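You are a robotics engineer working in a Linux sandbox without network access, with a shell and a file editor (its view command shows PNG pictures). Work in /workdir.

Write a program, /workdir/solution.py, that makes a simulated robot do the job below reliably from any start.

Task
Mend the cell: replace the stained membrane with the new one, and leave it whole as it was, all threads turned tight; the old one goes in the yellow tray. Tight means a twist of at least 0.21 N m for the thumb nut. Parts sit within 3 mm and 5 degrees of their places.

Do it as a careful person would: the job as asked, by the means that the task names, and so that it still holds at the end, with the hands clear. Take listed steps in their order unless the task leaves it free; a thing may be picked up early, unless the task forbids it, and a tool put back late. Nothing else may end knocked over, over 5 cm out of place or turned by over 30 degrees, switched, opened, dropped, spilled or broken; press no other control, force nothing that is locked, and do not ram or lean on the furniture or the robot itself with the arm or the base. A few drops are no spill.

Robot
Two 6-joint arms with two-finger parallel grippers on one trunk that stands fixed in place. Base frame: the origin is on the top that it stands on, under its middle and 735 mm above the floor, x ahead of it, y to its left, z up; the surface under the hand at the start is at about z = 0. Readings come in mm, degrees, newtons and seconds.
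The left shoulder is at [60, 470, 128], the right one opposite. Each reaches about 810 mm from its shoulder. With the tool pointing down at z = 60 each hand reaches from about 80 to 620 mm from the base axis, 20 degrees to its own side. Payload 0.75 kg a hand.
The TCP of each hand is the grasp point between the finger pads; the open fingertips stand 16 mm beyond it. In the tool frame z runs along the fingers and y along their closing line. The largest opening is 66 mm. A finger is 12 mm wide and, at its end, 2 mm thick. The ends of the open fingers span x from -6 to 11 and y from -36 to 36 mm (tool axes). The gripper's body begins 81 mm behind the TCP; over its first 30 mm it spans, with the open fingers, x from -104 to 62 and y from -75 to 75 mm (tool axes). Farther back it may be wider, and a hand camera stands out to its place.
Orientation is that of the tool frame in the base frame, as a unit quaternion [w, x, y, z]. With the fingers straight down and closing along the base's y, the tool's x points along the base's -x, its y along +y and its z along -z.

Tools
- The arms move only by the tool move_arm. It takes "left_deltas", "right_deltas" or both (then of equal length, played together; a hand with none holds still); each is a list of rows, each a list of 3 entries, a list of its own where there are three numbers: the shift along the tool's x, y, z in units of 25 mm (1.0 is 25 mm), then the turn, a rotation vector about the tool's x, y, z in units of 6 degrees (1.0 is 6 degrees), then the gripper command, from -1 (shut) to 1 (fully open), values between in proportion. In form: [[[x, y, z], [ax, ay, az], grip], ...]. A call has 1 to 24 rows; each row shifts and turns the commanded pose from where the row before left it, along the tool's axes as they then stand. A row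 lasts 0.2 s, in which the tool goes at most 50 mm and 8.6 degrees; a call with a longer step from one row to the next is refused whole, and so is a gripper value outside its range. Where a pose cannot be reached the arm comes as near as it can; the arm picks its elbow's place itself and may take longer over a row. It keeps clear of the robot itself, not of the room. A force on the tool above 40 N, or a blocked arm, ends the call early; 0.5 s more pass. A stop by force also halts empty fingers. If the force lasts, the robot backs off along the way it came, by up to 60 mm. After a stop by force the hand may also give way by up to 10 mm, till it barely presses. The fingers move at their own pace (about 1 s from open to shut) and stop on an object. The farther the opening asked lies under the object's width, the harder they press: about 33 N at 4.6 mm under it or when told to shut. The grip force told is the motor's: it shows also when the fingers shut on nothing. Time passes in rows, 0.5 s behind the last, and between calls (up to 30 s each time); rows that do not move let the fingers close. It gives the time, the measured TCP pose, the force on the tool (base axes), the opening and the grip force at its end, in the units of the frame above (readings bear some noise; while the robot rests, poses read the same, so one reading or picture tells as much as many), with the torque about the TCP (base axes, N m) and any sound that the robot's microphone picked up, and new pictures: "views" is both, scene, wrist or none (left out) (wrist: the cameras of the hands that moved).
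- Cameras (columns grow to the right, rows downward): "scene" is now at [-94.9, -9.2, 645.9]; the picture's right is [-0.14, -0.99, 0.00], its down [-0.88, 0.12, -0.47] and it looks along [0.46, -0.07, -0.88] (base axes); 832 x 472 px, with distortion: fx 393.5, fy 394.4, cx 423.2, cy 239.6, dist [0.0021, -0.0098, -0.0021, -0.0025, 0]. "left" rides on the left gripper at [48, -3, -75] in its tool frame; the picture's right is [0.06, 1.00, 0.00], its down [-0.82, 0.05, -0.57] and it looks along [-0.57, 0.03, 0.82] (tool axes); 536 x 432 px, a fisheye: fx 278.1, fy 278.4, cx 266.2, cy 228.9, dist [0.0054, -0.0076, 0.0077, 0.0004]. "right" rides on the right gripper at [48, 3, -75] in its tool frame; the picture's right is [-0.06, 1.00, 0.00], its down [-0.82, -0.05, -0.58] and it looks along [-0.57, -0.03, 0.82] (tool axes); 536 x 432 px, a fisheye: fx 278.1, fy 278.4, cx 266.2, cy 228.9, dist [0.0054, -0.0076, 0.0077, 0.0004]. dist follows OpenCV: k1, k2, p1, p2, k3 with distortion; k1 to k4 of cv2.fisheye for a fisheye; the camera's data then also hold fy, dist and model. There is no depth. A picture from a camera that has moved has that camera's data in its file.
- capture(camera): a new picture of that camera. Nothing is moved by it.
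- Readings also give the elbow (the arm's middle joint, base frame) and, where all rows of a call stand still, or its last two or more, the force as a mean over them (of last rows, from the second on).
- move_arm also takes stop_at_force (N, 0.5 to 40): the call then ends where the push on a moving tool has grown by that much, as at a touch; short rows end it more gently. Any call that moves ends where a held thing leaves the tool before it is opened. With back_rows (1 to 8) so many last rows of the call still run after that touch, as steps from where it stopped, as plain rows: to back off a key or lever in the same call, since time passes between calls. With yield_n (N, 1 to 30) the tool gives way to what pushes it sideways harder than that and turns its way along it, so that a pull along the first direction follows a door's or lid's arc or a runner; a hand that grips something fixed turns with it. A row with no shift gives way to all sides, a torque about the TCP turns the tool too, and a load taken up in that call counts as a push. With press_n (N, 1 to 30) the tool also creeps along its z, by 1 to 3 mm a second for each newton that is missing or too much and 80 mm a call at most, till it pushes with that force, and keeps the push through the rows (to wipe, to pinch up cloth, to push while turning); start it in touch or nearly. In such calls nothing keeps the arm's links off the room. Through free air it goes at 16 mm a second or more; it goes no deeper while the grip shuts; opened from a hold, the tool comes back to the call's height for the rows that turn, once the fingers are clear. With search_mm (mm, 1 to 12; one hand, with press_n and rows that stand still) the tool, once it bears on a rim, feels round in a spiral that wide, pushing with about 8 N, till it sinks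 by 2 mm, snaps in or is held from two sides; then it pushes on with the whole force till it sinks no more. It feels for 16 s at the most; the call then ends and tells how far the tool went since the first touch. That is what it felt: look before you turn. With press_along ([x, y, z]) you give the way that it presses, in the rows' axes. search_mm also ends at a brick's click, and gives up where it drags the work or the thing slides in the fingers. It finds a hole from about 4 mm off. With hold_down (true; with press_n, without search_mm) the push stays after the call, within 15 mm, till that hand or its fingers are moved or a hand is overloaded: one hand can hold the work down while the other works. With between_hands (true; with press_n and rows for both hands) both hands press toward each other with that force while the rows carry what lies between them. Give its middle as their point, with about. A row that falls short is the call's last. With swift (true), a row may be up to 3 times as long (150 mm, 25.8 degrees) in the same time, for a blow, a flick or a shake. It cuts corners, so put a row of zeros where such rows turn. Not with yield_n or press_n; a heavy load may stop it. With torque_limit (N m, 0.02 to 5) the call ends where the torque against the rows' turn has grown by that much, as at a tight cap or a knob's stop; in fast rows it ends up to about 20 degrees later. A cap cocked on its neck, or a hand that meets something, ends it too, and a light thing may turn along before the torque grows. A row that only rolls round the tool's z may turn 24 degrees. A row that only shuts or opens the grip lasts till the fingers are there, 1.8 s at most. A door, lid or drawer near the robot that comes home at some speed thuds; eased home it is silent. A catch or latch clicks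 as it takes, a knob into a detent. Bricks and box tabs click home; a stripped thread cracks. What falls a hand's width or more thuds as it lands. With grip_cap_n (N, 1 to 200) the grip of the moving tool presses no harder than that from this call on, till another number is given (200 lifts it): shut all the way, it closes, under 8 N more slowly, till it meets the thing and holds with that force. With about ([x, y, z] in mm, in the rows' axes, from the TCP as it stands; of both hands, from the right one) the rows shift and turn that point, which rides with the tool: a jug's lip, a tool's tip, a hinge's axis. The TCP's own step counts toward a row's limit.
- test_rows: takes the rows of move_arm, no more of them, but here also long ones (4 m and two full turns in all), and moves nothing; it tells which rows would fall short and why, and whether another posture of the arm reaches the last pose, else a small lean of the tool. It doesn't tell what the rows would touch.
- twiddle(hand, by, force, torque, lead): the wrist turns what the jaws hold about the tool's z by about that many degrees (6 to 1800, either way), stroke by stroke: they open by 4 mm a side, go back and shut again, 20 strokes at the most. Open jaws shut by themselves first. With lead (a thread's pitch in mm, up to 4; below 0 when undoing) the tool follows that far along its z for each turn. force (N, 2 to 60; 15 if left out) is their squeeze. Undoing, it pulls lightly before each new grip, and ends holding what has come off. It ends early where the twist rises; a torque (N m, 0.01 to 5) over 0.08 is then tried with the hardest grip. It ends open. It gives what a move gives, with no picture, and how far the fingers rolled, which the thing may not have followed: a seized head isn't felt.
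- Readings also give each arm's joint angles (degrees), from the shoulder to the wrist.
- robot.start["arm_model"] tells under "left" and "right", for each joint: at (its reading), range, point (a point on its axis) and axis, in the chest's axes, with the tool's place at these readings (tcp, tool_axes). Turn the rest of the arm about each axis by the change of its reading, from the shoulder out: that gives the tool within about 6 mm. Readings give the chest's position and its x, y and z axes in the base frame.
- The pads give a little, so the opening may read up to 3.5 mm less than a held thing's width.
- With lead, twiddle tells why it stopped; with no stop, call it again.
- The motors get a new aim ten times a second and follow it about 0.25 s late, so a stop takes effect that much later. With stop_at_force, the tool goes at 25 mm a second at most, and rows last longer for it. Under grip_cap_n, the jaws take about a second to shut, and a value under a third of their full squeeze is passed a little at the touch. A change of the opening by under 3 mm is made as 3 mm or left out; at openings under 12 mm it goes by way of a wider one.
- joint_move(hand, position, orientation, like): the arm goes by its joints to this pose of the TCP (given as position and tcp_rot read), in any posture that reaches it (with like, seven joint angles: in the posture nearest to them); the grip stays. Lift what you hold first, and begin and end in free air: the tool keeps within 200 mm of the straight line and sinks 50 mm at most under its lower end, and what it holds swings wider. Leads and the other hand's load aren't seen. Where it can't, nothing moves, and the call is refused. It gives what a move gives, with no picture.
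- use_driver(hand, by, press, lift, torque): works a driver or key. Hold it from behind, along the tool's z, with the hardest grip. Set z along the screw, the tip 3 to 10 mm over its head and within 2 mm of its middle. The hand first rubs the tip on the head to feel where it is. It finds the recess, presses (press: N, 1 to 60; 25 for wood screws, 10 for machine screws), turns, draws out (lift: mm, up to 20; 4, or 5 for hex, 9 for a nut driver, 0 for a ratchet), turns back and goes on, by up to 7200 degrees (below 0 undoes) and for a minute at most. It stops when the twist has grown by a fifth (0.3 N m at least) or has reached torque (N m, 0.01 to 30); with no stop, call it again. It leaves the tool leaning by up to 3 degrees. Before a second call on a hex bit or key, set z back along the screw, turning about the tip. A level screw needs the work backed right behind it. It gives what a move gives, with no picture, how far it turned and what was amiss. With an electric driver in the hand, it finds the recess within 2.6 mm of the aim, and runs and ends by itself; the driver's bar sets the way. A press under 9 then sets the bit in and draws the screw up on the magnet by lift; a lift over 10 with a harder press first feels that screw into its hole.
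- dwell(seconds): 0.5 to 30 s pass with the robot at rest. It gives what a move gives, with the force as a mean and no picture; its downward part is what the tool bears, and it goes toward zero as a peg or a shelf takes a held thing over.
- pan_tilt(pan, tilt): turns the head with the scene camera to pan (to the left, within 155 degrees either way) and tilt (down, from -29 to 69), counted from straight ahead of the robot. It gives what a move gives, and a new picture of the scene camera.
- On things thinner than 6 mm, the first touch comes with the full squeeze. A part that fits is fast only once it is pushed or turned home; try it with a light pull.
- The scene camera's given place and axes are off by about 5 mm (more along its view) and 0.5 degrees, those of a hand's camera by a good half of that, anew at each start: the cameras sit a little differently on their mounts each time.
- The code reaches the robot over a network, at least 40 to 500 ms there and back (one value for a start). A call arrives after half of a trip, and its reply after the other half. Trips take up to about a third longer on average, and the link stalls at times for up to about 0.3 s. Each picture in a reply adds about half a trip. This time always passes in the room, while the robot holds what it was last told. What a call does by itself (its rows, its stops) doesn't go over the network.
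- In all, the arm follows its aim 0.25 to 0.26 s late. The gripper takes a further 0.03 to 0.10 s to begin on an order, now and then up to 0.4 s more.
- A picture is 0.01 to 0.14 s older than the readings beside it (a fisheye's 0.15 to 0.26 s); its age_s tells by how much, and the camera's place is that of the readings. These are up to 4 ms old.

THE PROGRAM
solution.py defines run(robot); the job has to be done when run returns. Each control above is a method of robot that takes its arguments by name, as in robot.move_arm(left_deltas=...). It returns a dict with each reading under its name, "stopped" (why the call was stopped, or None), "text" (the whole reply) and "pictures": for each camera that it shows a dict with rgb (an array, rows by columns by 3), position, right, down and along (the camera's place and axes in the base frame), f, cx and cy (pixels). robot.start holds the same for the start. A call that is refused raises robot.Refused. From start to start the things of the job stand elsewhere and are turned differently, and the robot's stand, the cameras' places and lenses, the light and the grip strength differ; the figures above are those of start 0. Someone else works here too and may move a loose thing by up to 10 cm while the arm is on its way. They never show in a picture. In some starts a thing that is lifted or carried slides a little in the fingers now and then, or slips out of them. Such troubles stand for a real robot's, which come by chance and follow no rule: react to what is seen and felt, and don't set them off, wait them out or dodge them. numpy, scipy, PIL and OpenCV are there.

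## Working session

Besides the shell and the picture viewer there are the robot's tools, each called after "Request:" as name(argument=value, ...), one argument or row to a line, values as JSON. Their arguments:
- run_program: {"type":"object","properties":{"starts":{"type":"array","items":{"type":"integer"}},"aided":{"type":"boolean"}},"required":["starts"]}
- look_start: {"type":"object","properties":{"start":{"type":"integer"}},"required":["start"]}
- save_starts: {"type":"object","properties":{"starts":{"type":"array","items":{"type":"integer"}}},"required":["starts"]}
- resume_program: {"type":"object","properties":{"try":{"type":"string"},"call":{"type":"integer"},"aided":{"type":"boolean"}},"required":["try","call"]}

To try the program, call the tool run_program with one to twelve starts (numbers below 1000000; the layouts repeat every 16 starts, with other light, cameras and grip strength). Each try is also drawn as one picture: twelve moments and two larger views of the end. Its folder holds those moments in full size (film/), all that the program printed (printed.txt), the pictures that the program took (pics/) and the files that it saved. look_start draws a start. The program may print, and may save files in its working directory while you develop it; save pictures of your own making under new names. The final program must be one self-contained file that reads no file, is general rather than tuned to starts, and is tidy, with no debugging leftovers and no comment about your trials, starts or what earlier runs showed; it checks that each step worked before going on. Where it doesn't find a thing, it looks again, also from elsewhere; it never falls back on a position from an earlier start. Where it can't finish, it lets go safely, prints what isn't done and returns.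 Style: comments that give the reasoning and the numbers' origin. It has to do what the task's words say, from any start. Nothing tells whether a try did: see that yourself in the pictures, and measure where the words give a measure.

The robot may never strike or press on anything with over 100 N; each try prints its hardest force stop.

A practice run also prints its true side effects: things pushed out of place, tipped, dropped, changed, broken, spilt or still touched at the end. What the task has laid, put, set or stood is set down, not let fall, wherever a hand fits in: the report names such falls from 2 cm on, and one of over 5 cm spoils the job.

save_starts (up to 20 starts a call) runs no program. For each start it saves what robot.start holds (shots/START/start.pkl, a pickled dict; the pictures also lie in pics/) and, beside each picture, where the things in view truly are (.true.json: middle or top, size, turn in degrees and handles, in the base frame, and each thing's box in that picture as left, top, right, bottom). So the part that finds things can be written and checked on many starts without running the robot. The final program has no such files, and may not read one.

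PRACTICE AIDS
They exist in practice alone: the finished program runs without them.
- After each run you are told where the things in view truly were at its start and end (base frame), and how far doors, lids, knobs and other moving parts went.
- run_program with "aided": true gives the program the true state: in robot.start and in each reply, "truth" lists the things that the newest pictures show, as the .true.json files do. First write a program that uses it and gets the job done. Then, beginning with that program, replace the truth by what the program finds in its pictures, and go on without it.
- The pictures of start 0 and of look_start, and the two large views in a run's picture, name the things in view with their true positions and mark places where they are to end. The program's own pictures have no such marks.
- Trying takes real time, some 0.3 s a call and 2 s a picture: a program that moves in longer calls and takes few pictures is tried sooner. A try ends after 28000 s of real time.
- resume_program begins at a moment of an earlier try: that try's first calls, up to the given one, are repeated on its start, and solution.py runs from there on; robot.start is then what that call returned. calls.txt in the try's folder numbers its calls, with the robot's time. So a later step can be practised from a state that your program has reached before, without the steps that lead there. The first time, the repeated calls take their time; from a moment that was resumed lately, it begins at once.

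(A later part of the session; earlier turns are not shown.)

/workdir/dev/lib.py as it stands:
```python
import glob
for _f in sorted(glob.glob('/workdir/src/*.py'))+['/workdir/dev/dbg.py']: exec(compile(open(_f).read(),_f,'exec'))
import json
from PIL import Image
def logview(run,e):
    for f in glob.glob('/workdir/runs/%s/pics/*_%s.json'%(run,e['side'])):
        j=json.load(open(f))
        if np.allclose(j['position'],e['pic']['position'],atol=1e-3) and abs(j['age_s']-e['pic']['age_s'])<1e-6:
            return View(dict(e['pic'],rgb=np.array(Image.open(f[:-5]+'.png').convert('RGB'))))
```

```bash
cd /workdir; cat dev/ck.py dev/harness.py dev/build.sh dev/x11.py dev/x7.py dev/x10.py; ls runs | tail -40; nproc
```

```text
exec(open('dev/t21.py').read().split("if __name__")[0])
def restore(path):
    root,seen,k,calls=pickle.load(open('/workdir/runs/'+path,'rb')); objs={i:object.__new__(globals()[v[0]]) for i,v in seen.items()}
    def build(o):
        if isinstance(o,tuple) and len(o)==2 and isinstance(o[0],str) and o[0]=='REF': return objs[o[1]]
        if isinstance(o,(list,tuple)): return type(o)(build(v) for v in o)
        if isinstance(o,dict): return {n:build(v) for n,v in o.items()}
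        return o
    for i,v in seen.items(): objs[i].__dict__.update(build(v[1]))
    return build(root)
def picview(f):
    j=json.load(open(f[:-4]+'.json')); return View(dict(j,rgb=np.array(Image.open(f).convert('RGB'))))
def showtable(view,camera,t,places=()):
    img,seen=view.plan(camera,0,Table.X,Table.Y); img=img.copy()
    img[t.taken>0]=img[t.taken>0]*0.6+np.array([0,0,255])*.4
    img[t.tall>0]=img[t.tall>0]*0.5+np.array([255,0,0])*.5
    for th,T in places:
        m=np.zeros(t.taken.shape,np.uint8); t.paint(m,app(T,th.corners())); img[m>0]=img[m>0]*.4+np.array([0,255,0])*.6
    return np.ascontiguousarray(img[::-1,::-1]).astype(np.uint8)
# ======== development harness (not part of the final program)
import os, traceback, time as _time
LOG=[]; STATE=dict(calls=0,t=0.,truth={},n=0)
class Proxy:
    def __init__(s,robot): s.r=robot; s.start=robot.start; s.Refused=robot.Refused
    def __getattr__(s,name):
        f=getattr(s.r,name)
        def call(**k):
            STATE['calls']+=1
            r=f(**k); STATE['t']=r.get('time_s',STATE['t'])
            if r.get('truth'): STATE['truth']=r['truth']
            if r.get('pictures'): STATE['pic']=list(r['pictures'].values())[0]
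            if r.get('stopped'): say('STOPPED',r['stopped'])
            for l in r.get('text','').split('\n'):
                if 'sound' in l.lower() or 'heard' in l.lower() or 'short' in l.lower(): say('TEXT',l[:200])
            return r
        return call
LINES=[]; _print=print
def say(*a): LINES.append(' '.join(['[%d %.0f]'%(STATE['calls'],STATE['t'])]+[str(x) for x in a]))
def print(*a): say('PRINT',*a); _print('[%d %.0f]'%(STATE['calls'],STATE['t']),*a)
def d6(d): return '%s %s'%(np.round(d[:3],1),np.round(np.degrees(d[3:]),1))
def truth_of(name,near):
    c=[t for t in STATE['truth'] if t['name'] in name and 'centre' in t]
    if not c: return ''
    t=min(c,key=lambda t:np.linalg.norm(np.array(t['centre'][:2])-near[:2,3])); return 'true %s z%s yaw %s tilt %s'%(t['centre'][:2],t['foot_top_z'][0],t['yaw'],t['tilt'])
_fit=fit
def fit(view,shape,C0,cov,start=None):
    f=_fit(view,shape,C0,cov,start); STATE['fit']=(f,C0,cov,shape,view); return f
def keep(tag,arm,ok,**k):
    f,C0,cov,shape,view=STATE['fit']
    LOG.append(dict(tag=tag,call=STATE['calls'],ok=ok,side=arm.side,pic={a:b for a,b in STATE['pic'].items() if a!='rgb'},C=f.C,C0=C0,cov=cov,quality=f.quality,P=shape.visible(f.C)[0].astype(np.float32),
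        q=arm.q,where=arm.where(),camera=arm.camera(),mount=arm.mount,opening=arm.opening,hold=arm.hold,truth=[t for t in STATE['truth'] if any(w in t['name'] for w in('membrane','nut','frame','feed','block','clamp','tray'))],**k))
def patch(cls,name):
    def deco(g):
        f=getattr(cls,name); setattr(cls,name,lambda s,*a,**k:g(f,s,*a,**k))
    return deco
@patch(Arm,'read')
def _(f,s,reply):
    f(s,reply); s.reply=reply; s.force=np.array(reply[s.side+'_ft_force'])
@patch(Arm,'look')
def _(f,s,view,shape,T,*a,**k):
    r=f(s,view,shape,T,*a,**k); ft,C0,cov,_,_=STATE['fit']; d=gap(C0,ft.C)
    say('  look','cell' if callable(T) else 'thing','OK' if r is not None else 'FAIL','q %.2f n %d chi %.0f'%(ft.quality,ft.count,d@np.linalg.solve(cov,d)),d6(d),'' if r is None else r[:3,3].round(1))
    keep('cell' if callable(T) else 'thing',s,r is not None); return r
@patch(Arm,'settle')
def _(f,s,T,*a,**k):
    c=STATE['calls']; r=f(s,T,*a,**k); say('  settle',r,STATE['calls']-c,'err',d6(s.error(T)),'trim',d6(s.trim)); return r
@patch(Arm,'find_mount')
def _(f,s):
    r=f(s); say('  mount',r,'%.2f'%STATE['fit'][0].quality,s.mount[:3,3].round(1)); return r
@patch(Arm,'jaws')
def _(f,s,o):
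    r=f(s,o); say('  jaws',o,'->',s.opening,s.reply[s.side+'_finger_force'],'at',s.where()[:3,3].round(1),'F',s.force,'Mz',s.moment[2]); return r
@patch(Arm,'roll')
def _(f,s,d,*a,**k):
    r=f(s,d,*a,**k); say('  roll %.0f -> %.1f'%(d,s.roll_at()),'at',s.where()[:3,3].round(1),'F',s.force,'Mz',s.moment[2],'open',s.opening); return r
@patch(Job,'measure')
def _(f,s,arm,*a,**k):
    H=arm.hold; ok=False
    try: r=f(s,arm,*a,**k); ok=True; return r
    finally:
        ft=STATE['fit'][0]; say('  measure',arm.held.name,'OK' if ok else 'FAIL','q %.2f m %.2f'%(ft.quality,arm.held.match(STATE['fit'][4],ft.C)),d6(gap(H,arm.hold)),'at',arm.held_pose()[:3,3].round(1),truth_of(arm.held.name,arm.held_pose())); keep('held',arm,ok,name=arm.held.name)
_spot=spot
def spot(view,camera,thing,*a,**k):
    r=_spot(view,camera,thing,*a,**k); far=[x[0] for x in r if np.linalg.norm(x[1][:2,3]-r[0][1][:2,3])>25]
    say('  spot',thing.name,'%.2f (%.2f)'%(r[0][0],max(far,default=0)),r[0][1][:3,3].round(1),'yaw %.1f z %g'%(yaw_of(r[0][1]),r[0][2]),truth_of(thing.name,r[0][1])); return r
@patch(Job,'lower')
def _(f,s,arm,T):
    c=STATE['calls']
    try: return f(s,arm,T)
    finally: say('  lower',STATE['calls']-c,d6(gap(T,arm.held_pose())),'F',arm.force)
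@patch(Arm,'play')
def _(f,s,poses,**k):
    r=f(s,poses,**k)
    if STATE.get('verbose') is not None and s.held is not None: say('    play',len(poses),'held',d6(gap(STATE['verbose'],s.where()@s.hold)),'F',s.force,'M',s.moment)
    return r
@patch(Job,'shake_down')
def _(f,s,arm,cell,z,n):
    STATE['verbose']=cell
    try: r=f(s,arm,cell,z,n); say('  shake',z,None if r is None else gap(cell,r)[:2]); return r
    finally: STATE['verbose']=None
@patch(Job,'room')
def _(f,s,*a):
    r=f(s,*a); say('  room',a[0],r[:2,3],round(yaw_of(r))); return r
def checkpoint(job,k):
    r=job.robot; job.robot=None; rep=[a.reply for a in job.arms]
    for a in job.arms: a.robot=None; a.reply=None
    def plain(o,seen):
        if isinstance(o,(Thing,Arm,_Job,Calibration,Chain,Shape,Table)):
            if id(o) not in seen: seen[id(o)]=None; seen[id(o)]=(type(o).__name__,{n:plain(v,seen) for n,v in o.__dict__.items() if n!='troubles'})
            return ('REF',id(o))
        if isinstance(o,(list,tuple)): return type(o)(plain(v,seen) for v in o)
        if isinstance(o,dict): return {n:plain(v,seen) for n,v in o.items()}
        return o
    seen={}; root=plain(job,seen)
    pickle.dump((root,seen,k,STATE['calls']),open('ck_%s.pkl'%k,'wb'))
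    job.robot=r
    for a,x in zip(job.arms,rep): a.robot=r; a.reply=x
def restore(path,robot):
    root,seen,k,calls=pickle.load(open(path,'rb')); objs={i:object.__new__(globals()[v[0]]) for i,v in seen.items()}
    def build(o):
        if isinstance(o,tuple) and len(o)==2 and isinstance(o[0],str) and o[0]=='REF': return objs[o[1]]
        if isinstance(o,(list,tuple)): return type(o)(build(v) for v in o)
        if isinstance(o,dict): return {n:build(v) for n,v in o.items()}
        return o
    for i,v in seen.items(): objs[i].__dict__.update(build(v[1]))
    job=build(root); job.robot=robot; job.troubles=(Trouble,robot.Refused)
    for a in job.arms: a.robot=robot
    STATE['calls']=calls; return job,k
@patch(Job,'recover')
def _(f,s):
    say('RECOVER after',STATE.get('last_tb','')); return f(s)
_run,_Job=run,Job
def run(robot):
    global Job
    robot=Proxy(robot)
    try:
        resume=RESUME and robot.start.get('time_s',1)>0
        if resume:
            job,first=restore('/workdir/runs/'+RESUME,robot)
            if 'refresh' in globals(): refresh(job)
            if 'experiment' in globals(): return experiment(job)
        else:
            job,first=_Job(robot),0; job.troubles=(Trouble,robot.Refused)
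            if 'experiment' in globals(): return experiment(job)
        def wrap_step(k,what,step):
            def g():
                if STATE.get('k')!=k:
                    if k>first or not resume: checkpoint(job,k)
                    say('STEP',k,what)
                STATE['k']=k; step()
            return g
        steps=[(w,wrap_step(k,w,st)) for k,(w,st) in enumerate(job.steps()) if first<=k<globals().get('LAST',99)]
        class Shim:
            def __init__(s,r): pass
            def steps(s): return steps
            def __getattr__(s,n): return getattr(job,n)
        Job=Shim
        try: _run(robot)
        finally: Job=_Job
    except Exception: say('EXC',traceback.format_exc()[-1500:]); _print('EXC',traceback.format_exc()[-400:])
    finally:
        pickle.dump(LOG,open('log.pkl','wb')); open('log.txt','w').write('\n'.join(LINES)+'\n')
@patch(_Job,'lay')
def _(f,s,thing,T):
    f(s,thing,T); say('  lay',thing.name,T[:3,3].round(1),'yaw %.0f tilt %.0f'%(yaw_of(T),tilt_of(T)),'flat',thing.flat,thing.T[2,3].round(1),truth_of(thing.name,T))
@patch(Arm,'rise')
def _(f,s,mm):
    r=f(s,mm); say('  rise %.1f -> %.1f'%(mm,r)); return r
#!/bin/bash
# usage: build.sh [resume ck path or -] [extra files]
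cd /workdir; r=${1:--}; shift
{ cat src/*.py dev/dbg.py; if [ "$r" = - ]; then echo "RESUME=None"; else echo "RESUME='$r'"; fi; cat dev/harness.py "$@"; } > solution.py
python3 -c "exec(open('solution.py').read())" && echo built
# recovery practice: the fingers let a plate go at a random moment of a level carry
DROPS=dict(rng=None,n=0,step=None)
@patch(Arm,'play')
def _(f,s,poses,**k):
    if DROPS['rng'] is None:
        DROPS['rng']=np.random.default_rng(globals().get('SEED',0)+int(np.asarray(s.robot.start['pictures']['scene']['rgb'])[::40,::40].sum() if 'scene' in s.robot.start.get('pictures',{}) else 0))
        if 'scene' in s.robot.start.get('pictures',{}) and abs(s.robot.start['pictures']['scene']['f']-362.4)<0.06: DROPS['n']=99
    rng=DROPS['rng']
    if s.held is not None and not s.held.round and DROPS['n']<globals().get('MOST',4) and DROPS['step']!=STATE.get('k') and len(poses)>2:
        P=np.array([s.command[:3,3]]+[T[:3,3] for T in poses]); d=np.linalg.norm(np.diff(P[:,:2],axis=0),axis=1)
        rows=np.nonzero(d>12)[0]
        if len(rows)>2 and rng.random()<globals().get('RATE',0.4):
            r=int(rng.choice(rows[1:])); DROPS['n']+=1; DROPS['step']=STATE.get('k')
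            r=min(r,21)
            rowsl=[]
            for i,T in enumerate(poses[:r+2]+[poses[:r+2][-1]]):
                g=gap(s.command,T); s.command=T
                if i>=r: s.set_jaws(min(66,s.held.width+12))
                rowsl.append([list(g[:3]/25),list(np.degrees(g[3:])/6),s.grip])
            rep=s.robot.move_arm(**{s.side+'_deltas':rowsl}); s.read(rep)
            if rep['stopped']: s.command=s.reading
            raise Trouble('LET GO %s %s'%(s.held.name,s.held_pose()[:2,3].round()))
    return f(s,poses,**k)
_hil=how_it_lies
def how_it_lies(*a):
    r=_hil(*a); say('    lies %.1f'%r[0],desc(r[1]),r[2],truth_of('thumb nut',r[1])); return r
@patch(_Job,'turn_over')
def _(f,s,arm,thing,S):
    say('  turn_over',thing.tip,desc(thing.T),'to',S[:2,3]); f(s,arm,thing,S)
@patch(_Job,'drag')
def _(f,s,arm,thing,*a,**k):
    p=thing.T[:3,3].round(); t=tilt_of(thing.T)
    try: f(s,arm,thing,*a,**k)
    finally: print('drag',arm.side[0],p,'tilt %.0f'%t,'->',thing.T[:2,3].round())
@patch(_Job,'shut_on')
def _(f,s,arm,thing,higher=0):
    if higher: print('regrip',thing.name,higher)
    if not thing.flat: print('leaning grip',thing.T[:3,3].round(),'tilt %.0f'%tilt_of(thing.T))
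    f(s,arm,thing,higher)
def print(*a):
    say('PRINT',*a); t=' '.join(str(x) for x in a).replace('Trouble while trying to ','').replace(' (the readings are from after the stop)','').replace('; the commanded pose is now the measured one','')
    _print('[%d] s%s %s'%(STATE['calls'],STATE.get('k'),t.split(': ',1)[-1][:70]))
# recovery practice: the fingers let the load go at random moments of a carry
DROPS=dict(rng=None,n=0,step=None)
@patch(Arm,'play')
def _(f,s,poses,**k):
    if DROPS['rng'] is None: DROPS['rng']=np.random.default_rng(int(abs(s.robot.start['left_position'][0]*10+s.robot.start['right_position'][1]*1000))+int(np.asarray(s.robot.start['pictures']['scene']['rgb'])[::40,::40].sum() if 'scene' in s.robot.start.get('pictures',{}) else 0))
    rng=DROPS['rng']
    if s.held is not None and DROPS['n']<globals().get('MOST',3) and DROPS['step']!=STATE.get('k') and len(poses)>2:
        P=np.array([s.command[:3,3]]+[T[:3,3] for T in poses]); d=np.linalg.norm(np.diff(P,axis=0),axis=1)
        rows=np.nonzero(d>5)[0]
        if d.sum()>25 and np.linalg.norm(P[-1]-P[0])>25 and len(rows) and rng.random()<globals().get('RATE',0.011)*len(rows):
            r=int(rng.choice(rows)); DROPS['n']+=1; DROPS['step']=STATE.get('k')
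            r=min(r,21)
            rowsl=[]
            for i,T in enumerate(poses[:r+2]+[poses[:r+2][-1]]):
                g=gap(s.command,T); s.command=T
                if i>=r: s.set_jaws(min(66,s.held.width+12))
                rowsl.append([list(g[:3]/25),list(np.degrees(g[3:])/6),s.grip])
            rep=s.robot.move_arm(**{s.side+'_deltas':rowsl}); s.read(rep)
            if rep['stopped']: s.command=s.reading
            raise Trouble('LET GO of %s at %s'%(s.held.name,s.held_pose()[:3,3].round()))
    return f(s,poses,**k)
_hil=how_it_lies
def how_it_lies(*a):
    r=_hil(*a); say('    lies %.1f'%r[0],desc(r[1]),r[2],truth_of('thumb nut',r[1])); return r
@patch(_Job,'turn_over')
def _(f,s,arm,thing,S):
    say('  turn_over',thing.tip,desc(thing.T),'to',S[:2,3]); f(s,arm,thing,S)
@patch(_Job,'drag')
def _(f,s,arm,thing):
    a=thing.T[:2,3].round()
    try: f(s,arm,thing)
    finally: print('drag',arm.side,thing.name,thing.tip,a,'->',thing.T[:2,3].round())
@patch(_Job,'shut_on')
def _(f,s,arm,thing,higher=0):
    if higher: print('regrip',thing.name,higher)
    f(s,arm,thing,higher)
def print(*a):
    say('PRINT',*a); t=' '.join(str(x) for x in a).replace('Trouble while trying to ','').replace(' (the readings are from after the stop)','').replace('; the commanded pose is now the measured one','')
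    _print('[%d] s%s %s'%(STATE['calls'],STATE.get('k'),t.split(': ',1)[-1][:90]))
MOST=0; LAST=4
def refresh(job):
    st=job.robot.start
    for a in job.arms: a.read(st)
    a=job.arms[1]; a.command=a.reading@a.sag(); job.at_work=a; a.grip=1
    p=job.covers[-1]; job.stack.remove(p); p.T=flat(200,-16,60,-90); job.astray=p
    job.recover()
045_start1031
045_start1032
045_start1033
045_start1037
046_start1037
047_start2000
047_start2002
047_start2003
047_start2004
047_start2005
047_start2006
047_start2007
047_start2008
047_start2009
047_start2010
047_start2011
048_start2012
048_start2013
048_start2014
048_start2015
048_start2017
048_start2020
048_start2021
048_start2026
048_start2028
048_start2029
048_start2030
048_start2031
049_start1040
049_start1041
049_start1042
049_start1043
049_start1044
049_start1045
049_start1046
049_start1048
049_start1049
049_start1050
049_start2013
050_start1041
2
```

```bash
cd /workdir; sed -n 1,30p dev/t21.py; cat dev/dbg.py; ls runs/049_start1040 runs/049_start1042 runs/048_start2013; cat dev/endv.py
```

```text
exec(open('dev/lib.py').read())
import time
def blind(v,e):
    rows, cols = np.indices((v.h, v.w)); v.blind = np.hypot(cols - v.c[0], rows - v.c[1]) > 285
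    for side in (-1, 1):
        a, b, c, d, f = finger_points(e['opening'], side)
        v.blind |= v.cover(app(inv(e['camera']), [a, c, c + 2 * (d - c), [14, side * 120, -20], [-20, side * 120, -70], b + 2.2 * (f - b), b]))
    return v
if __name__=='__main__':
  for run in('010_start16','011_start16','011_start17','011_start25'):
    L=pickle.load(open('runs/%s/log.pkl'%run,'rb'))
    for e in [e for e in L if e.get('name')=='thumb nut']:
        v=blind(logview(run,e),e); n=nut(''); C=e['C']
        for k in range(3): C=fit(v,n.shape,C,np.diag(np.r_[1.5,.7,3,np.radians([1,1.5,.7])]**2)).C
        T=e['where']@e['camera']@C; t=min([t for t in e['truth'] if t['name']=='thumb nut'],key=lambda t:np.linalg.norm(t['centre'][:2]-T[:2,3]))
        print(run,e['hold'][:3,3],(e['camera']@C)[:3,3],'z %.1f'%T[2,3],t['foot_top_z'],t['centre'][2]-8.5,t['tilt'])
import pickle
np.set_printoptions(precision=2, suppress=True, linewidth=200)
def draw(view,C,shape,sc=2,img=None,col=(0,255,0)):
    im=cv2.resize(view.rgb,None,fx=sc,fy=sc,interpolation=cv2.INTER_CUBIC) if img is None else img
    P,D=shape.visible(C); U=view.px(app(C,P)); ok=view.clear(U)[0]
    for u,o in zip(U,ok): cv2.circle(im,tuple(int(round(((x+.5)*sc-.5)*16)) for x in u),14,col if o else (255,0,0),-1,cv2.LINE_AA,4)
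    return im
def save(name,ims,cols=2):
    h=max(i.shape[0] for i in ims); w=max(i.shape[1] for i in ims)
    W=np.zeros((h*((len(ims)+cols-1)//cols),w*cols,3),np.uint8)
    for k,i in enumerate(ims): W[h*(k//cols):h*(k//cols)+i.shape[0],w*(k%cols):w*(k%cols)+i.shape[1]]=i
    cv2.imwrite(name,W[...,::-1])
def desc(T): return '%s yaw %.2f tilt %s'%(T[:3,3],yaw_of(T),np.degrees(T[:2,2]))
runs/048_start2013:
calls.txt
film
film.png
pics
printed.txt
solution.py

runs/049_start1040:
calls.txt
ck_0.pkl
ck_1.pkl
ck_10.pkl
ck_2.pkl
ck_3.pkl
ck_4.pkl
ck_5.pkl
ck_6.pkl
ck_7.pkl
ck_8.pkl
ck_9.pkl
film
film.png
log.pkl
log.txt
pics
printed.txt
solution.py

runs/049_start1042:
calls.txt
ck_0.pkl
ck_1.pkl
ck_2.pkl
ck_3.pkl
ck_4.pkl
ck_5.pkl
ck_6.pkl
ck_7.pkl
ck_8.pkl
film
film.png
log.pkl
log.txt
pics
printed.txt
solution.py
import sys,glob
from PIL import Image, ImageDraw
out=sys.argv[1]; ims=[]
for a in sys.argv[2:]:
    run,_,k=a.partition(':')
    if k.startswith('p'):
        f=glob.glob(f'runs/{run}/pics/{k[1:]}_*.png')[0]; i=Image.open(f).convert('RGB')
        if 'scene' in f: i=i.crop((170,40,700,400))
    else:
        f=sorted(glob.glob(f'runs/{run}/film/*.png'))[int(k or -1)]; i=Image.open(f).convert('RGB'); i=i.crop((170,40,700,400))
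    i=i.resize((530,int(530*i.height/i.width))); ImageDraw.Draw(i).text((4,4),a+' '+f.split('/')[-1],fill=(255,0,255)); ims.append(i)
h=max(i.height for i in ims); W=Image.new('RGB',(530*3,h*((len(ims)+2)//3)))
for k,i in enumerate(ims): W.paste(i,(530*(k%3),h*(k//3)))
W.save(out)
```

```bash
cd /workdir; diff <(cat src_047/*.py) <(cat src/*.py) | grep '^<' | head -220
```

```text
<     def in_the_way(self, mask, thing):
<         """For each place: the thing's mean overlap with the mask as it goes there in a straight line."""
<         covered = self.overlap(mask, app(turn('z', yaw_of(thing.T)), corners_of(thing.length + 4, thing.width + 4, 0)))
<         goal = np.float32(np.indices(mask.shape)[::-1])
<         start = np.float32((thing.T[1::-1, 3] - [self.Y[0], self.X[0]]) / 2)[:, None, None]
<         return np.mean([cv2.remap(covered, *(start + (goal - start) * k / 30), cv2.INTER_LINEAR) for k in range(31)], 0)
<     def room(self, thing, arms, near, low, high, kept, fussy=True, leaning=False, dragged=False):
<         """The level pose most like near at which these arms can put the thing down and take it up, and its cost.
<         low and high are outlines of what the gripper's body clears and does not; kept, of other spots.
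<         Unless fussy, it takes a spot that is just large enough. A leaning hand leans along the pose's x.
<         prices = [(taken, 5, np.inf)] + fussy * [(taken, 16, 60), (strange, 5, 100), (self.mask(kept), 0, 500)]
<         # The gripper's body. Leaning, it has to clear the sides of the cell too; a dragged thing stops short.
<         air, u = (25, 70) if leaning else (20 if dragged else 10, GRIP_U - 21)
<         # To drag a nut's area through something else makes the way ten times as dear.
<         way = np.hypot(X - near[0, 3], Y - near[1, 3]) * (1 + self.in_the_way(taken, thing) / 20 if dragged else 1)
<         turns, per_degree = (0, 20, -20, 40, -40), 4  # counted in mm of way
<         if thing.any_side and not leaning and (dragged or not fussy):
<             turns, per_degree = range(-80, 100, 20), 0.01
<         for extra in turns:
<             cost = way + per_degree * abs(extra)
<         return best, least
<             rows = []
<             for T in poses[first:first + 24]:
<                 step = gap(self.command, T)
<                 rows.append([list(step[:3] / 25), list(np.degrees(step[3:]) / 6), self.grip])
<                 self.command = T
<             reply = self.robot.move_arm(**{self.side + '_deltas': rows}, **options)
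<         cell = self.cal.cell()
<         fixed = [(self.rest, 110, 70, REST_TOP), (cell, 160, 69, 29), (cell, 206, 24, 6), (cell, LENGTH, 56, 85),
<                  (np.eye(4), 100, 100, 20)]  # the last is the foot of the camera's mast
<         loose = [app(t.T, t.corners()) for t in self.lying() if t is not but]
<         return loose + [app(T, block(a, b, 0, top)) for T, a, b, top in fixed]
<     def spot_and_cost(self, thing, arms, near, **options):
<         kept = [app(T, P) for other, T in self.places.values() if other is not thing for P in Table.needs(other, 14)]
<         return self.table.room(thing, arms, near, self.low_things(thing), self.high_things(), kept, **options)
<     def free_spot(self, thing, arms, near, **options):
<         return self.spot_and_cost(thing, arms, near, **options)[0]
<     def shut_on(self, arm, thing, higher=0):
<         """Grips the thing from just above it."""
<         G = shift(z=higher) @ self.grip_pose(arm, thing, thing.T)
<         if arm.opening > thing.squeezed + 0.35 and higher < 2:  # they have caught the plate below as well
<             arm.jaws(min(thing.width + 14, 66))
<             return self.shut_on(arm, thing, higher + 1)
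<         arm.held, arm.hold = thing, inv(G) @ arm.facing(thing.T)
<         self.travel(arm, self.above(arm, G))
<         arm.mounted = arm.mounted or arm.find_mount()
<     def cramped(self, arm, thing):
<         """Whether a thing that has come to lie elsewhere than it was put leaves no room for the hand."""
<         if thing.T[2, 3] != 0 or any(np.hypot(*gap(T, thing.T)[:2]) < 8 for _, T in self.places.values()):
<             return False
<         T = self.free_spot(thing, [arm], thing.T, fussy=False)
<         if T is not None and thing.any_side:
<             thing.T = turned_like(thing.T, T)
<         return T is not None and np.abs(gap(T, thing.T) * [1, 1, 1, 0, 0, 30]).max() > 3
< 
<     def off_the_cell(self, thing):
<         """For a nut right beside the cell, the way straight out from that; else zero.
< 
<         The fingers' backs slope out by 20 degrees, so the hand has to lean that way by as much.
<         """
<         cell = self.cal.cell()
<         return np.sign((inv(cell) @ thing.T)[1, 3]) * cell[:2, 1] * (thing.round and over(cell, thing.T, 180, 136))
<     def drag(self, arm, thing):
<         """Draws the thing to a free spot with the fingertips pressed on its top, in the middle if that is solid."""
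<         T = self.free_spot(thing, [arm], thing.T, dragged=True)
<         top = 2 * NUT_R - 3 if thing.tip % 180 else thing.height
<         away = self.off_the_cell(thing)
<         if thing.any_side:  # the fingers then spread along what is in the way
<             thing.T = heading(thing.T, thing.T[:2, 3] + away if away.any() else T[:2, 3])
<             T = turned_like(T, thing.T)
<         arm.set_jaws(14 if thing.round else 24)
<         G = arm.facing(thing.T) @ shift(STUD_U if thing.window else 0, 0, top)
<         G = G @ turn('y', 20 * G[:2, 0] @ away) @ shift(-TIP_X, 0, TIP) @ DOWN
<         self.travel(arm, shift(z=15) @ G)
<         arm.settle(shift(z=6) @ G, across=2, along=2, tries=3)
<         if np.abs(arm.error(shift(z=6) @ G)[:3]).max() > 5:
<             raise Trouble('the fingers do not get down onto the ' + thing.name)
<         G = shift(z=-6) @ G  # which presses with about 6 N
<         goal = T @ inv(thing.T) @ G
<         arm.go(G, goal, step=4, rest=3)
<         arm.go(shift(*np.clip(arm.error(goal)[:2], -10, 10)) @ goal, step=4, rest=3)  # the loaded arm trails
<         arm.go(shift(z=30) @ arm.where(), step=8)
<         thing.T = T
<         if self.off_the_cell(thing).any() and thing.T[2, 3] == 0:  # under a leaning hand, a drag would tip it
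<             self.set_upright(thing)
<             self.hover(arm, thing)
<         if self.cramped(arm, thing):
<             # The other arm takes over if it has a much freer way.
<             arm = min((a for a in self.arms if a is arm or a in self.knows_cell and a.distance(thing.T) < REACH),
<                       key=lambda a: self.spot_and_cost(thing, [a], thing.T, dragged=True)[1] + 150 * (a is not arm))
<             if arm is not self.at_work:
<                 self.hover(arm, thing)
<             self.drag(arm, thing)
<             if self.cramped(arm, thing):
<                 self.astray = thing
<                 raise Trouble('the %s has not come free' % thing.name)
<             self.travel(arm, self.grip_pose(arm, thing, thing.T) @ shift(z=-above))
<         self.shut_on(arm, thing)
<         self.shut_on(arm, thing)
<         arm.go(shift(z=CLEAR - thing.T[2, 3]) @ self.grip_pose(arm, thing, thing.T), step=6, rest=2)
<         self.travel(arm, T @ DOWN)
<         arm.mounted = arm.mounted or arm.find_mount()
<     def scan(self, thing):
<         arm = self.nearest(thing.T)
<     def locate(self, thing):
<             if self.scan(thing):
<         So is one that stands upright beside the cell.
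<             lean, turned, thing.T = -20, 0, heading(thing.T, thing.T[:2, 3] - self.off_the_cell(thing))
<             S = self.free_spot(thing, [arm], near, fussy=False, leaning=True)
```

```bash
cd /workdir; cat dev/lib.py | head -20; for s in 1040 1041 1042 1044 1045 1049 1050 1043 1046 1048; do echo == $s; grep -E "STEP|  lay |LET GO" runs/049_start$s/log.txt | cut -c1-170 | awk '/STEP/{st=$0;next} {if(st!=""){print st; st=""} print}' | head -14; done
```

```text
import glob
for _f in sorted(glob.glob('/workdir/src/*.py'))+['/workdir/dev/dbg.py']: exec(compile(open(_f).read(),_f,'exec'))
import json
from PIL import Image
def logview(run,e):
    for f in glob.glob('/workdir/runs/%s/pics/*_%s.json'%(run,e['side'])):
        j=json.load(open(f))
        if np.allclose(j['position'],e['pic']['position'],atol=1e-3) and abs(j['age_s']-e['pic']['age_s'])<1e-6:
            return View(dict(e['pic'],rgb=np.array(Image.open(f[:-5]+'.png').convert('RGB'))))
== 1040
[225 452] STEP 7 lay the stained membrane in the tray
[239 484] PRINT Trouble while trying to lay the stained membrane in the tray: LET GO stained membrane [ 255. -214.].
[243 489]   lay stained membrane [ 260.  -154.5   25.9] yaw 116 tilt 24 flat False 25.9 true [262.0, -156.0] z0.0 yaw -64.0 tilt 24
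[247 510]   lay stained membrane [ 260.2 -154.9   26.4] yaw 115 tilt 25 flat False 26.4 true [262.0, -156.0] z0.0 yaw -64.0 tilt 24
[255 530]   lay stained membrane [ 259.  -148.9   25.5] yaw 115 tilt 24 flat False 25.5 true [260.0, -150.0] z0.0 yaw -64.0 tilt 24
[263 550]   lay stained membrane [ 252.6 -149.3   23.5] yaw 119 tilt 21 flat False 23.5 true [254.0, -150.0] z0.0 yaw -60.0 tilt 20
[265 553]   lay stained membrane [ 252.3 -149.4   23.1] yaw 120 tilt 20 flat False 23.1 true [254.0, -150.0] z0.0 yaw -60.0 tilt 20
[267 555]   lay stained membrane [ 252.2 -149.6   22.9] yaw 120 tilt 20 flat False 22.9 true [254.0, -150.0] z0.0 yaw -60.0 tilt 20
[286 588] STEP 8 put on the new membrane
[303 621] PRINT Trouble while trying to put on the new membrane: LET GO new membrane [197. -21.].
[308 632]   lay new membrane [162.3  45.9   3. ] yaw 124 tilt 6 flat False 3.0 true [164.0, 45.0] z0.0 yaw -56.0 tilt 7
[312 653]   lay new membrane [162.6  46.    2.6] yaw 124 tilt 8 flat False 2.6 true [164.0, 45.0] z0.0 yaw -56.0 tilt 7
[346 729] STEP 9 put on the seal frame
[363 764] PRINT Trouble while trying to put on the seal frame: LET GO seal frame [312. -66.].
== 1041
[175 367] STEP 4 take off the cover block
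[188 395] PRINT Trouble while trying to take off the cover block: LET GO cover block [184.  -1.].
[193 406]   lay cover block [ 80.9 -37.7   2.3] yaw 97 tilt 1 flat True 0.0 true [78.0, -36.0] z0.0 yaw -83.0 tilt 180
== 1042
[160 323] STEP 4 take off the cover block
[173 350] PRINT Trouble while trying to take off the cover block: LET GO cover block [205. -88.].
[177 356]   lay cover block [203.7 -54.1   7.4] yaw 106 tilt 1 flat True 8.0 true [201.0, -56.0] z8.0 yaw -74.0 tilt 180
[277 575] STEP 8 put on the new membrane
[292 609] PRINT Trouble while trying to put on the new membrane: LET GO new membrane [290. -44.].
[296 615]   lay new membrane [253.1 -16.8   4. ] yaw 89 tilt 18 flat False 4.0 true [252.0, -21.0] z0.0 yaw -89.0 tilt 149
[300 635]   lay new membrane [253.4 -19.5   4.2] yaw 88 tilt 21 flat False 4.2 true [252.0, -21.0] z0.0 yaw -89.0 tilt 149
[306 649]   lay new membrane [253.8 -19.5   7.8] yaw 89 tilt 18 flat False 7.8 true [252.0, -21.0] z0.0 yaw -89.0 tilt 149
[313 667]   lay new membrane [254.5 -19.6   7.7] yaw 89 tilt 17 flat False 7.7 true [252.0, -21.0] z0.0 yaw -89.0 tilt 149
[320 685]   lay new membrane [254.5 -19.5   7.5] yaw 90 tilt 17 flat False 7.5 true [252.0, -21.0] z0.0 yaw -89.0 tilt 149
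[327 702]   lay new membrane [252.8 -19.7   6.9] yaw 89 tilt 26 flat False 6.9 true [252.0, -21.0] z0.0 yaw -89.0 tilt 149
[333 716]   lay new membrane [253.3 -19.2   8.6] yaw 89 tilt 23 flat False 8.6 true [252.0, -21.0] z0.0 yaw -89.0 tilt 149
[340 734]   lay new membrane [253.8 -19.7   8.4] yaw 89 tilt 20 flat False 8.4 true [252.0, -21.0] z0.0 yaw -89.0 tilt 149
== 1044
[152 311] STEP 3 take off the clamp plate
[168 346] PRINT Trouble while trying to take off the clamp plate: LET GO clamp plate [235.  68.].
[172 351]   lay clamp plate [208.7  55.7  -3.6] yaw 98 tilt 2 flat True 0.0 true [214.0, 57.0] z0.0 yaw -82.0 tilt 180
[207 442] STEP 4 take off the cover block
[218 465] PRINT Trouble while trying to take off the cover block: LET GO cover block [228.  90.].
[222 470]   lay cover block [145.3  68.3   9.5] yaw 85 tilt 1 flat True 8.0 true [151.0, 69.0] z8.0 yaw -96.0 tilt 180
[252 546] STEP 5 take off the feed spacer
[266 578] PRINT Trouble while trying to take off the feed spacer: LET GO feed spacer [132. 112.].
[270 584]   lay feed spacer [210.2 100.5   2.7] yaw 106 tilt 4 flat True 0.0 true [216.0, 99.0] z0.0 yaw -75.0 tilt 0
[287 637]   lay feed spacer [195.5 183.6   2.1] yaw 148 tilt 1 flat True 0.0 true [201.0, 183.0] z0.0 yaw -33.0 tilt 0
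[303 690]   lay feed spacer [121.1 271.5  -0.2] yaw 129 tilt 1 flat True 0.0 true [126.0, 270.0] z0.0 yaw -51.0 tilt 0
== 1045
[194 402] STEP 5 take off the feed spacer
[206 429] PRINT Trouble while trying to take off the feed spacer: LET GO feed spacer [161. -16.].
[210 435]   lay feed spacer [185.7  -8.   25.6] yaw 88 tilt 1 flat True 24.0 true [185.0, -8.0] z24.0 yaw -92.0 tilt 0
[234 496] STEP 6 take off the seal frame
[251 534] PRINT Trouble while trying to take off the seal frame: LET GO seal frame [160. -10.].
[255 542]   lay seal frame [161.8 -13.   32.6] yaw 88 tilt 2 flat True 31.0 true [161.0, -13.0] z31.0 yaw -91.0 tilt 0
[281 610] STEP 7 lay the stained membrane in the tray
[295 642] PRINT Trouble while trying to lay the stained membrane in the tray: LET GO stained membrane [ 223. -114.].
[299 648]   lay stained membrane [203.4 -73.9  16.8] yaw 89 tilt 40 flat False 16.8 true [204.0, -73.0] z0.0 yaw -90.0 tilt 40
[303 669]   lay stained membrane [202.9 -74.7  15.3] yaw 89 tilt 39 flat False 15.3 true [204.0, -73.0] z0.0 yaw -90.0 tilt 40
[338 751] STEP 8 put on the new membrane
[354 784] PRINT Trouble while trying to put on the new membrane: LET GO new membrane [259. -16.].
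[359 796]   lay new membrane [260.8 -16.1  40.6] yaw 90 tilt 1 flat True 42.0 true [260.0, -15.0] z42.0 yaw -90.0 tilt 0
== 1049
[157 317] STEP 3 take off the clamp plate
[172 349] PRINT Trouble while trying to take off the clamp plate: LET GO clamp plate [231.  72.].
[176 355]   lay clamp plate [200.5  53.7  19.8] yaw 129 tilt 13 flat False 19.8 true [204.0, 51.0] z4.0 yaw -50.0 tilt 13
[182 382]   lay clamp plate [201.   53.7  20.4] yaw 129 tilt 15 flat False 20.4 true [204.0, 51.0] z4.0 yaw -50.0 tilt 13
[185 392]   lay clamp plate [200.6  52.4  18.6] yaw 129 tilt 13 flat False 18.6 true [204.0, 51.0] z4.0 yaw -50.0 tilt 13
[202 440]   lay clamp plate [265.4 -91.1  22.3] yaw 156 tilt 15 flat False 22.3 true [271.0, -96.0] z4.0 yaw -22.0 tilt 15
[206 460]   lay clamp plate [266.2 -94.5  19.4] yaw 157 tilt 15 flat False 19.4 true [271.0, -96.0] z4.0 yaw -22.0 tilt 15
[229 544]   lay clamp plate [ 114.4 -215.8  105.7] yaw 90 tilt 30 flat False 105.7 true [239.0, -241.0] z4.0 yaw -27.0 tilt 14
[237 568]   lay clamp plate [ 233.4 -240.1   13.2] yaw 151 tilt 16 flat False 13.2 true [239.0, -241.0] z4.0 yaw -27.0 tilt 14
[241 586]   lay clamp plate [ 231.8 -240.5   15.1] yaw 152 tilt 13 flat False 15.1 true [239.0, -241.0] z4.0 yaw -27.0 tilt 14
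[249 605]   lay clamp plate [ 235.8 -236.1   13.8] yaw 152 tilt 13 flat False 13.8 true [244.0, -235.0] z4.0 yaw -27.0 tilt 14
== 1050
[138 278] STEP 3 take off the clamp plate
[149 297] PRINT Trouble while trying to take off the clamp plate: LET GO clamp plate [179. -83.].
[153 302]   lay clamp plate [234.2 -74.6   4.3] yaw 88 tilt 6 flat False 4.3 true [227.0, -74.0] z0.0 yaw -92.0 tilt 7
[157 322]   lay clamp plate [232.7 -75.6   6.8] yaw 87 tilt 6 flat False 6.8 true [227.0, -74.0] z0.0 yaw -92.0 tilt 7
[185 383] STEP 4 take off the cover block
[200 419] PRINT Trouble while trying to take off the cover block: LET GO cover block [  55. -239.].
[204 425]   lay cover block [  94.2 -219.3    1.9] yaw 110 tilt 11 flat False 1.9 true [90.0, -216.0] z0.0 yaw -70.0 tilt 11
[208 443]   lay cover block [  93.4 -217.2    4.8] yaw 109 tilt 11 flat False 4.8 true [90.0, -216.0] z0.0 yaw -70.0 tilt 11
== 1043
[161 314] STEP 4 take off the cover block
[176 347] PRINT Trouble while trying to take off the cover block: LET GO cover block [ 70. 148.].
[180 352]   lay cover block [110.5 138.8   4.9] yaw 90 tilt 12 flat False 4.9 true [110.0, 142.0] z0.0 yaw -90.0 tilt 12
[184 374]   lay cover block [110.3 139.    5.2] yaw 90 tilt 12 flat False 5.2 true [110.0, 142.0] z0.0 yaw -90.0 tilt 12
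[186 376]   lay cover block [110.4 139.6   5.9] yaw 90 tilt 12 flat False 5.9 true [110.0, 142.0] z0.0 yaw -90.0 tilt 12
[188 379]   lay cover block [110.9 140.2   6.1] yaw 90 tilt 12 flat False 6.1 true [110.0, 142.0] z0.0 yaw -90.0 tilt 12
[198 399]   lay cover block [109.1 138.8   5.5] yaw 90 tilt 14 flat False 5.5 true [110.0, 143.0] z0.0 yaw -90.0 tilt 12
[202 417]   lay cover block [109.9 139.3   5.9] yaw 90 tilt 13 flat False 5.9 true [110.0, 143.0] z0.0 yaw -90.0 tilt 12
[204 419]   lay cover block [110.1 140.3   6. ] yaw 90 tilt 12 flat False 6.0 true [110.0, 143.0] z0.0 yaw -90.0 tilt 12
[206 422]   lay cover block [110.2 140.9   6.2] yaw 90 tilt 12 flat False 6.2 true [110.0, 143.0] z0.0 yaw -90.0 tilt 12
[224 456] STEP 5 take off the feed spacer
[234 475] PRINT Trouble while trying to take off the feed spacer: LET GO feed spacer [184. 113.].
[238 480]   lay feed spacer [197.3  93.    0.8] yaw 90 tilt 1 flat True 0.0 true [196.0, 96.0] z0.0 yaw -90.0 tilt 0
[269 559] STEP 6 take off the seal frame
== 1046
[154 371] STEP 3 take off the clamp plate
[186 458] PRINT Trouble while trying to take off the clamp plate: LET GO clamp plate [143. 128.].
[190 465]   lay clamp plate [173.2 110.7  -0.2] yaw 91 tilt 2 flat True 0.0 true [169.0, 112.0] z0.0 yaw -89.0 tilt 0
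[214 531] STEP 4 take off the cover block
[231 578] PRINT Trouble while trying to take off the cover block: LET GO cover block [ 83. 175.].
[235 585]   lay cover block [112.1 173.3   7.2] yaw 92 tilt 16 flat False 7.2 true [111.0, 170.0] z0.0 yaw -88.0 tilt 16
[239 606]   lay cover block [111.5 171.1   9.6] yaw 92 tilt 15 flat False 9.6 true [111.0, 170.0] z0.0 yaw -88.0 tilt 16
[241 609]   lay cover block [110.5 171.1   9.3] yaw 91 tilt 17 flat False 9.3 true [111.0, 170.0] z0.0 yaw -88.0 tilt 16
[243 612]   lay cover block [110.1 171.3   9.1] yaw 92 tilt 17 flat False 9.1 true [111.0, 170.0] z0.0 yaw -88.0 tilt 16
[261 655] STEP 5 take off the feed spacer
[275 694] PRINT Trouble while trying to take off the feed spacer: LET GO feed spacer [176. 154.].
[279 700]   lay feed spacer [195.2 132.9   2.4] yaw 98 tilt 1 flat True 0.0 true [192.0, 131.0] z0.0 yaw -82.0 tilt 0
[341 880] STEP 7 lay the stained membrane in the tray
[355 917] PRINT Trouble while trying to lay the stained membrane in the tray: LET GO stained membrane [198.  38.].
== 1048
[151 332] STEP 3 take off the clamp plate
[167 372] PRINT Trouble while trying to take off the clamp plate: LET GO clamp plate [308. 222.].
[171 378]   lay clamp plate [306.6 197.2   1.1] yaw 88 tilt 5 flat False 1.1 true [308.0, 199.0] z0.0 yaw -91.0 tilt 3
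[175 399]   lay clamp plate [306.8 198.4   2.3] yaw 89 tilt 5 flat False 2.3 true [308.0, 199.0] z0.0 yaw -91.0 tilt 3
[177 402]   lay clamp plate [306.  198.5   3.2] yaw 89 tilt 4 flat True 0.0 true [308.0, 199.0] z0.0 yaw -91.0 tilt 3
[243 548] STEP 6 take off the seal frame
[256 580] PRINT Trouble while trying to take off the seal frame: LET GO seal frame [240. 217.].
[260 585]   lay seal frame [250.  135.9   1.7] yaw 69 tilt 1 flat True 0.0 true [252.0, 134.0] z0.0 yaw -111.0 tilt 0
[295 686] STEP 7 lay the stained membrane in the tray
[330 764] PRINT Trouble while trying to lay the stained membrane in the tray: LET GO stained membrane [211. -88.].
[334 771]   lay stained membrane [220.2  10.5   2.2] yaw 113 tilt 2 flat True 0.0 true [223.0, 12.0] z0.0 yaw -66.0 tilt 0
[369 864] STEP 8 put on the new membrane
[393 922] PRINT Trouble while trying to put on the new membrane: LET GO new membrane [311.  37.].
```

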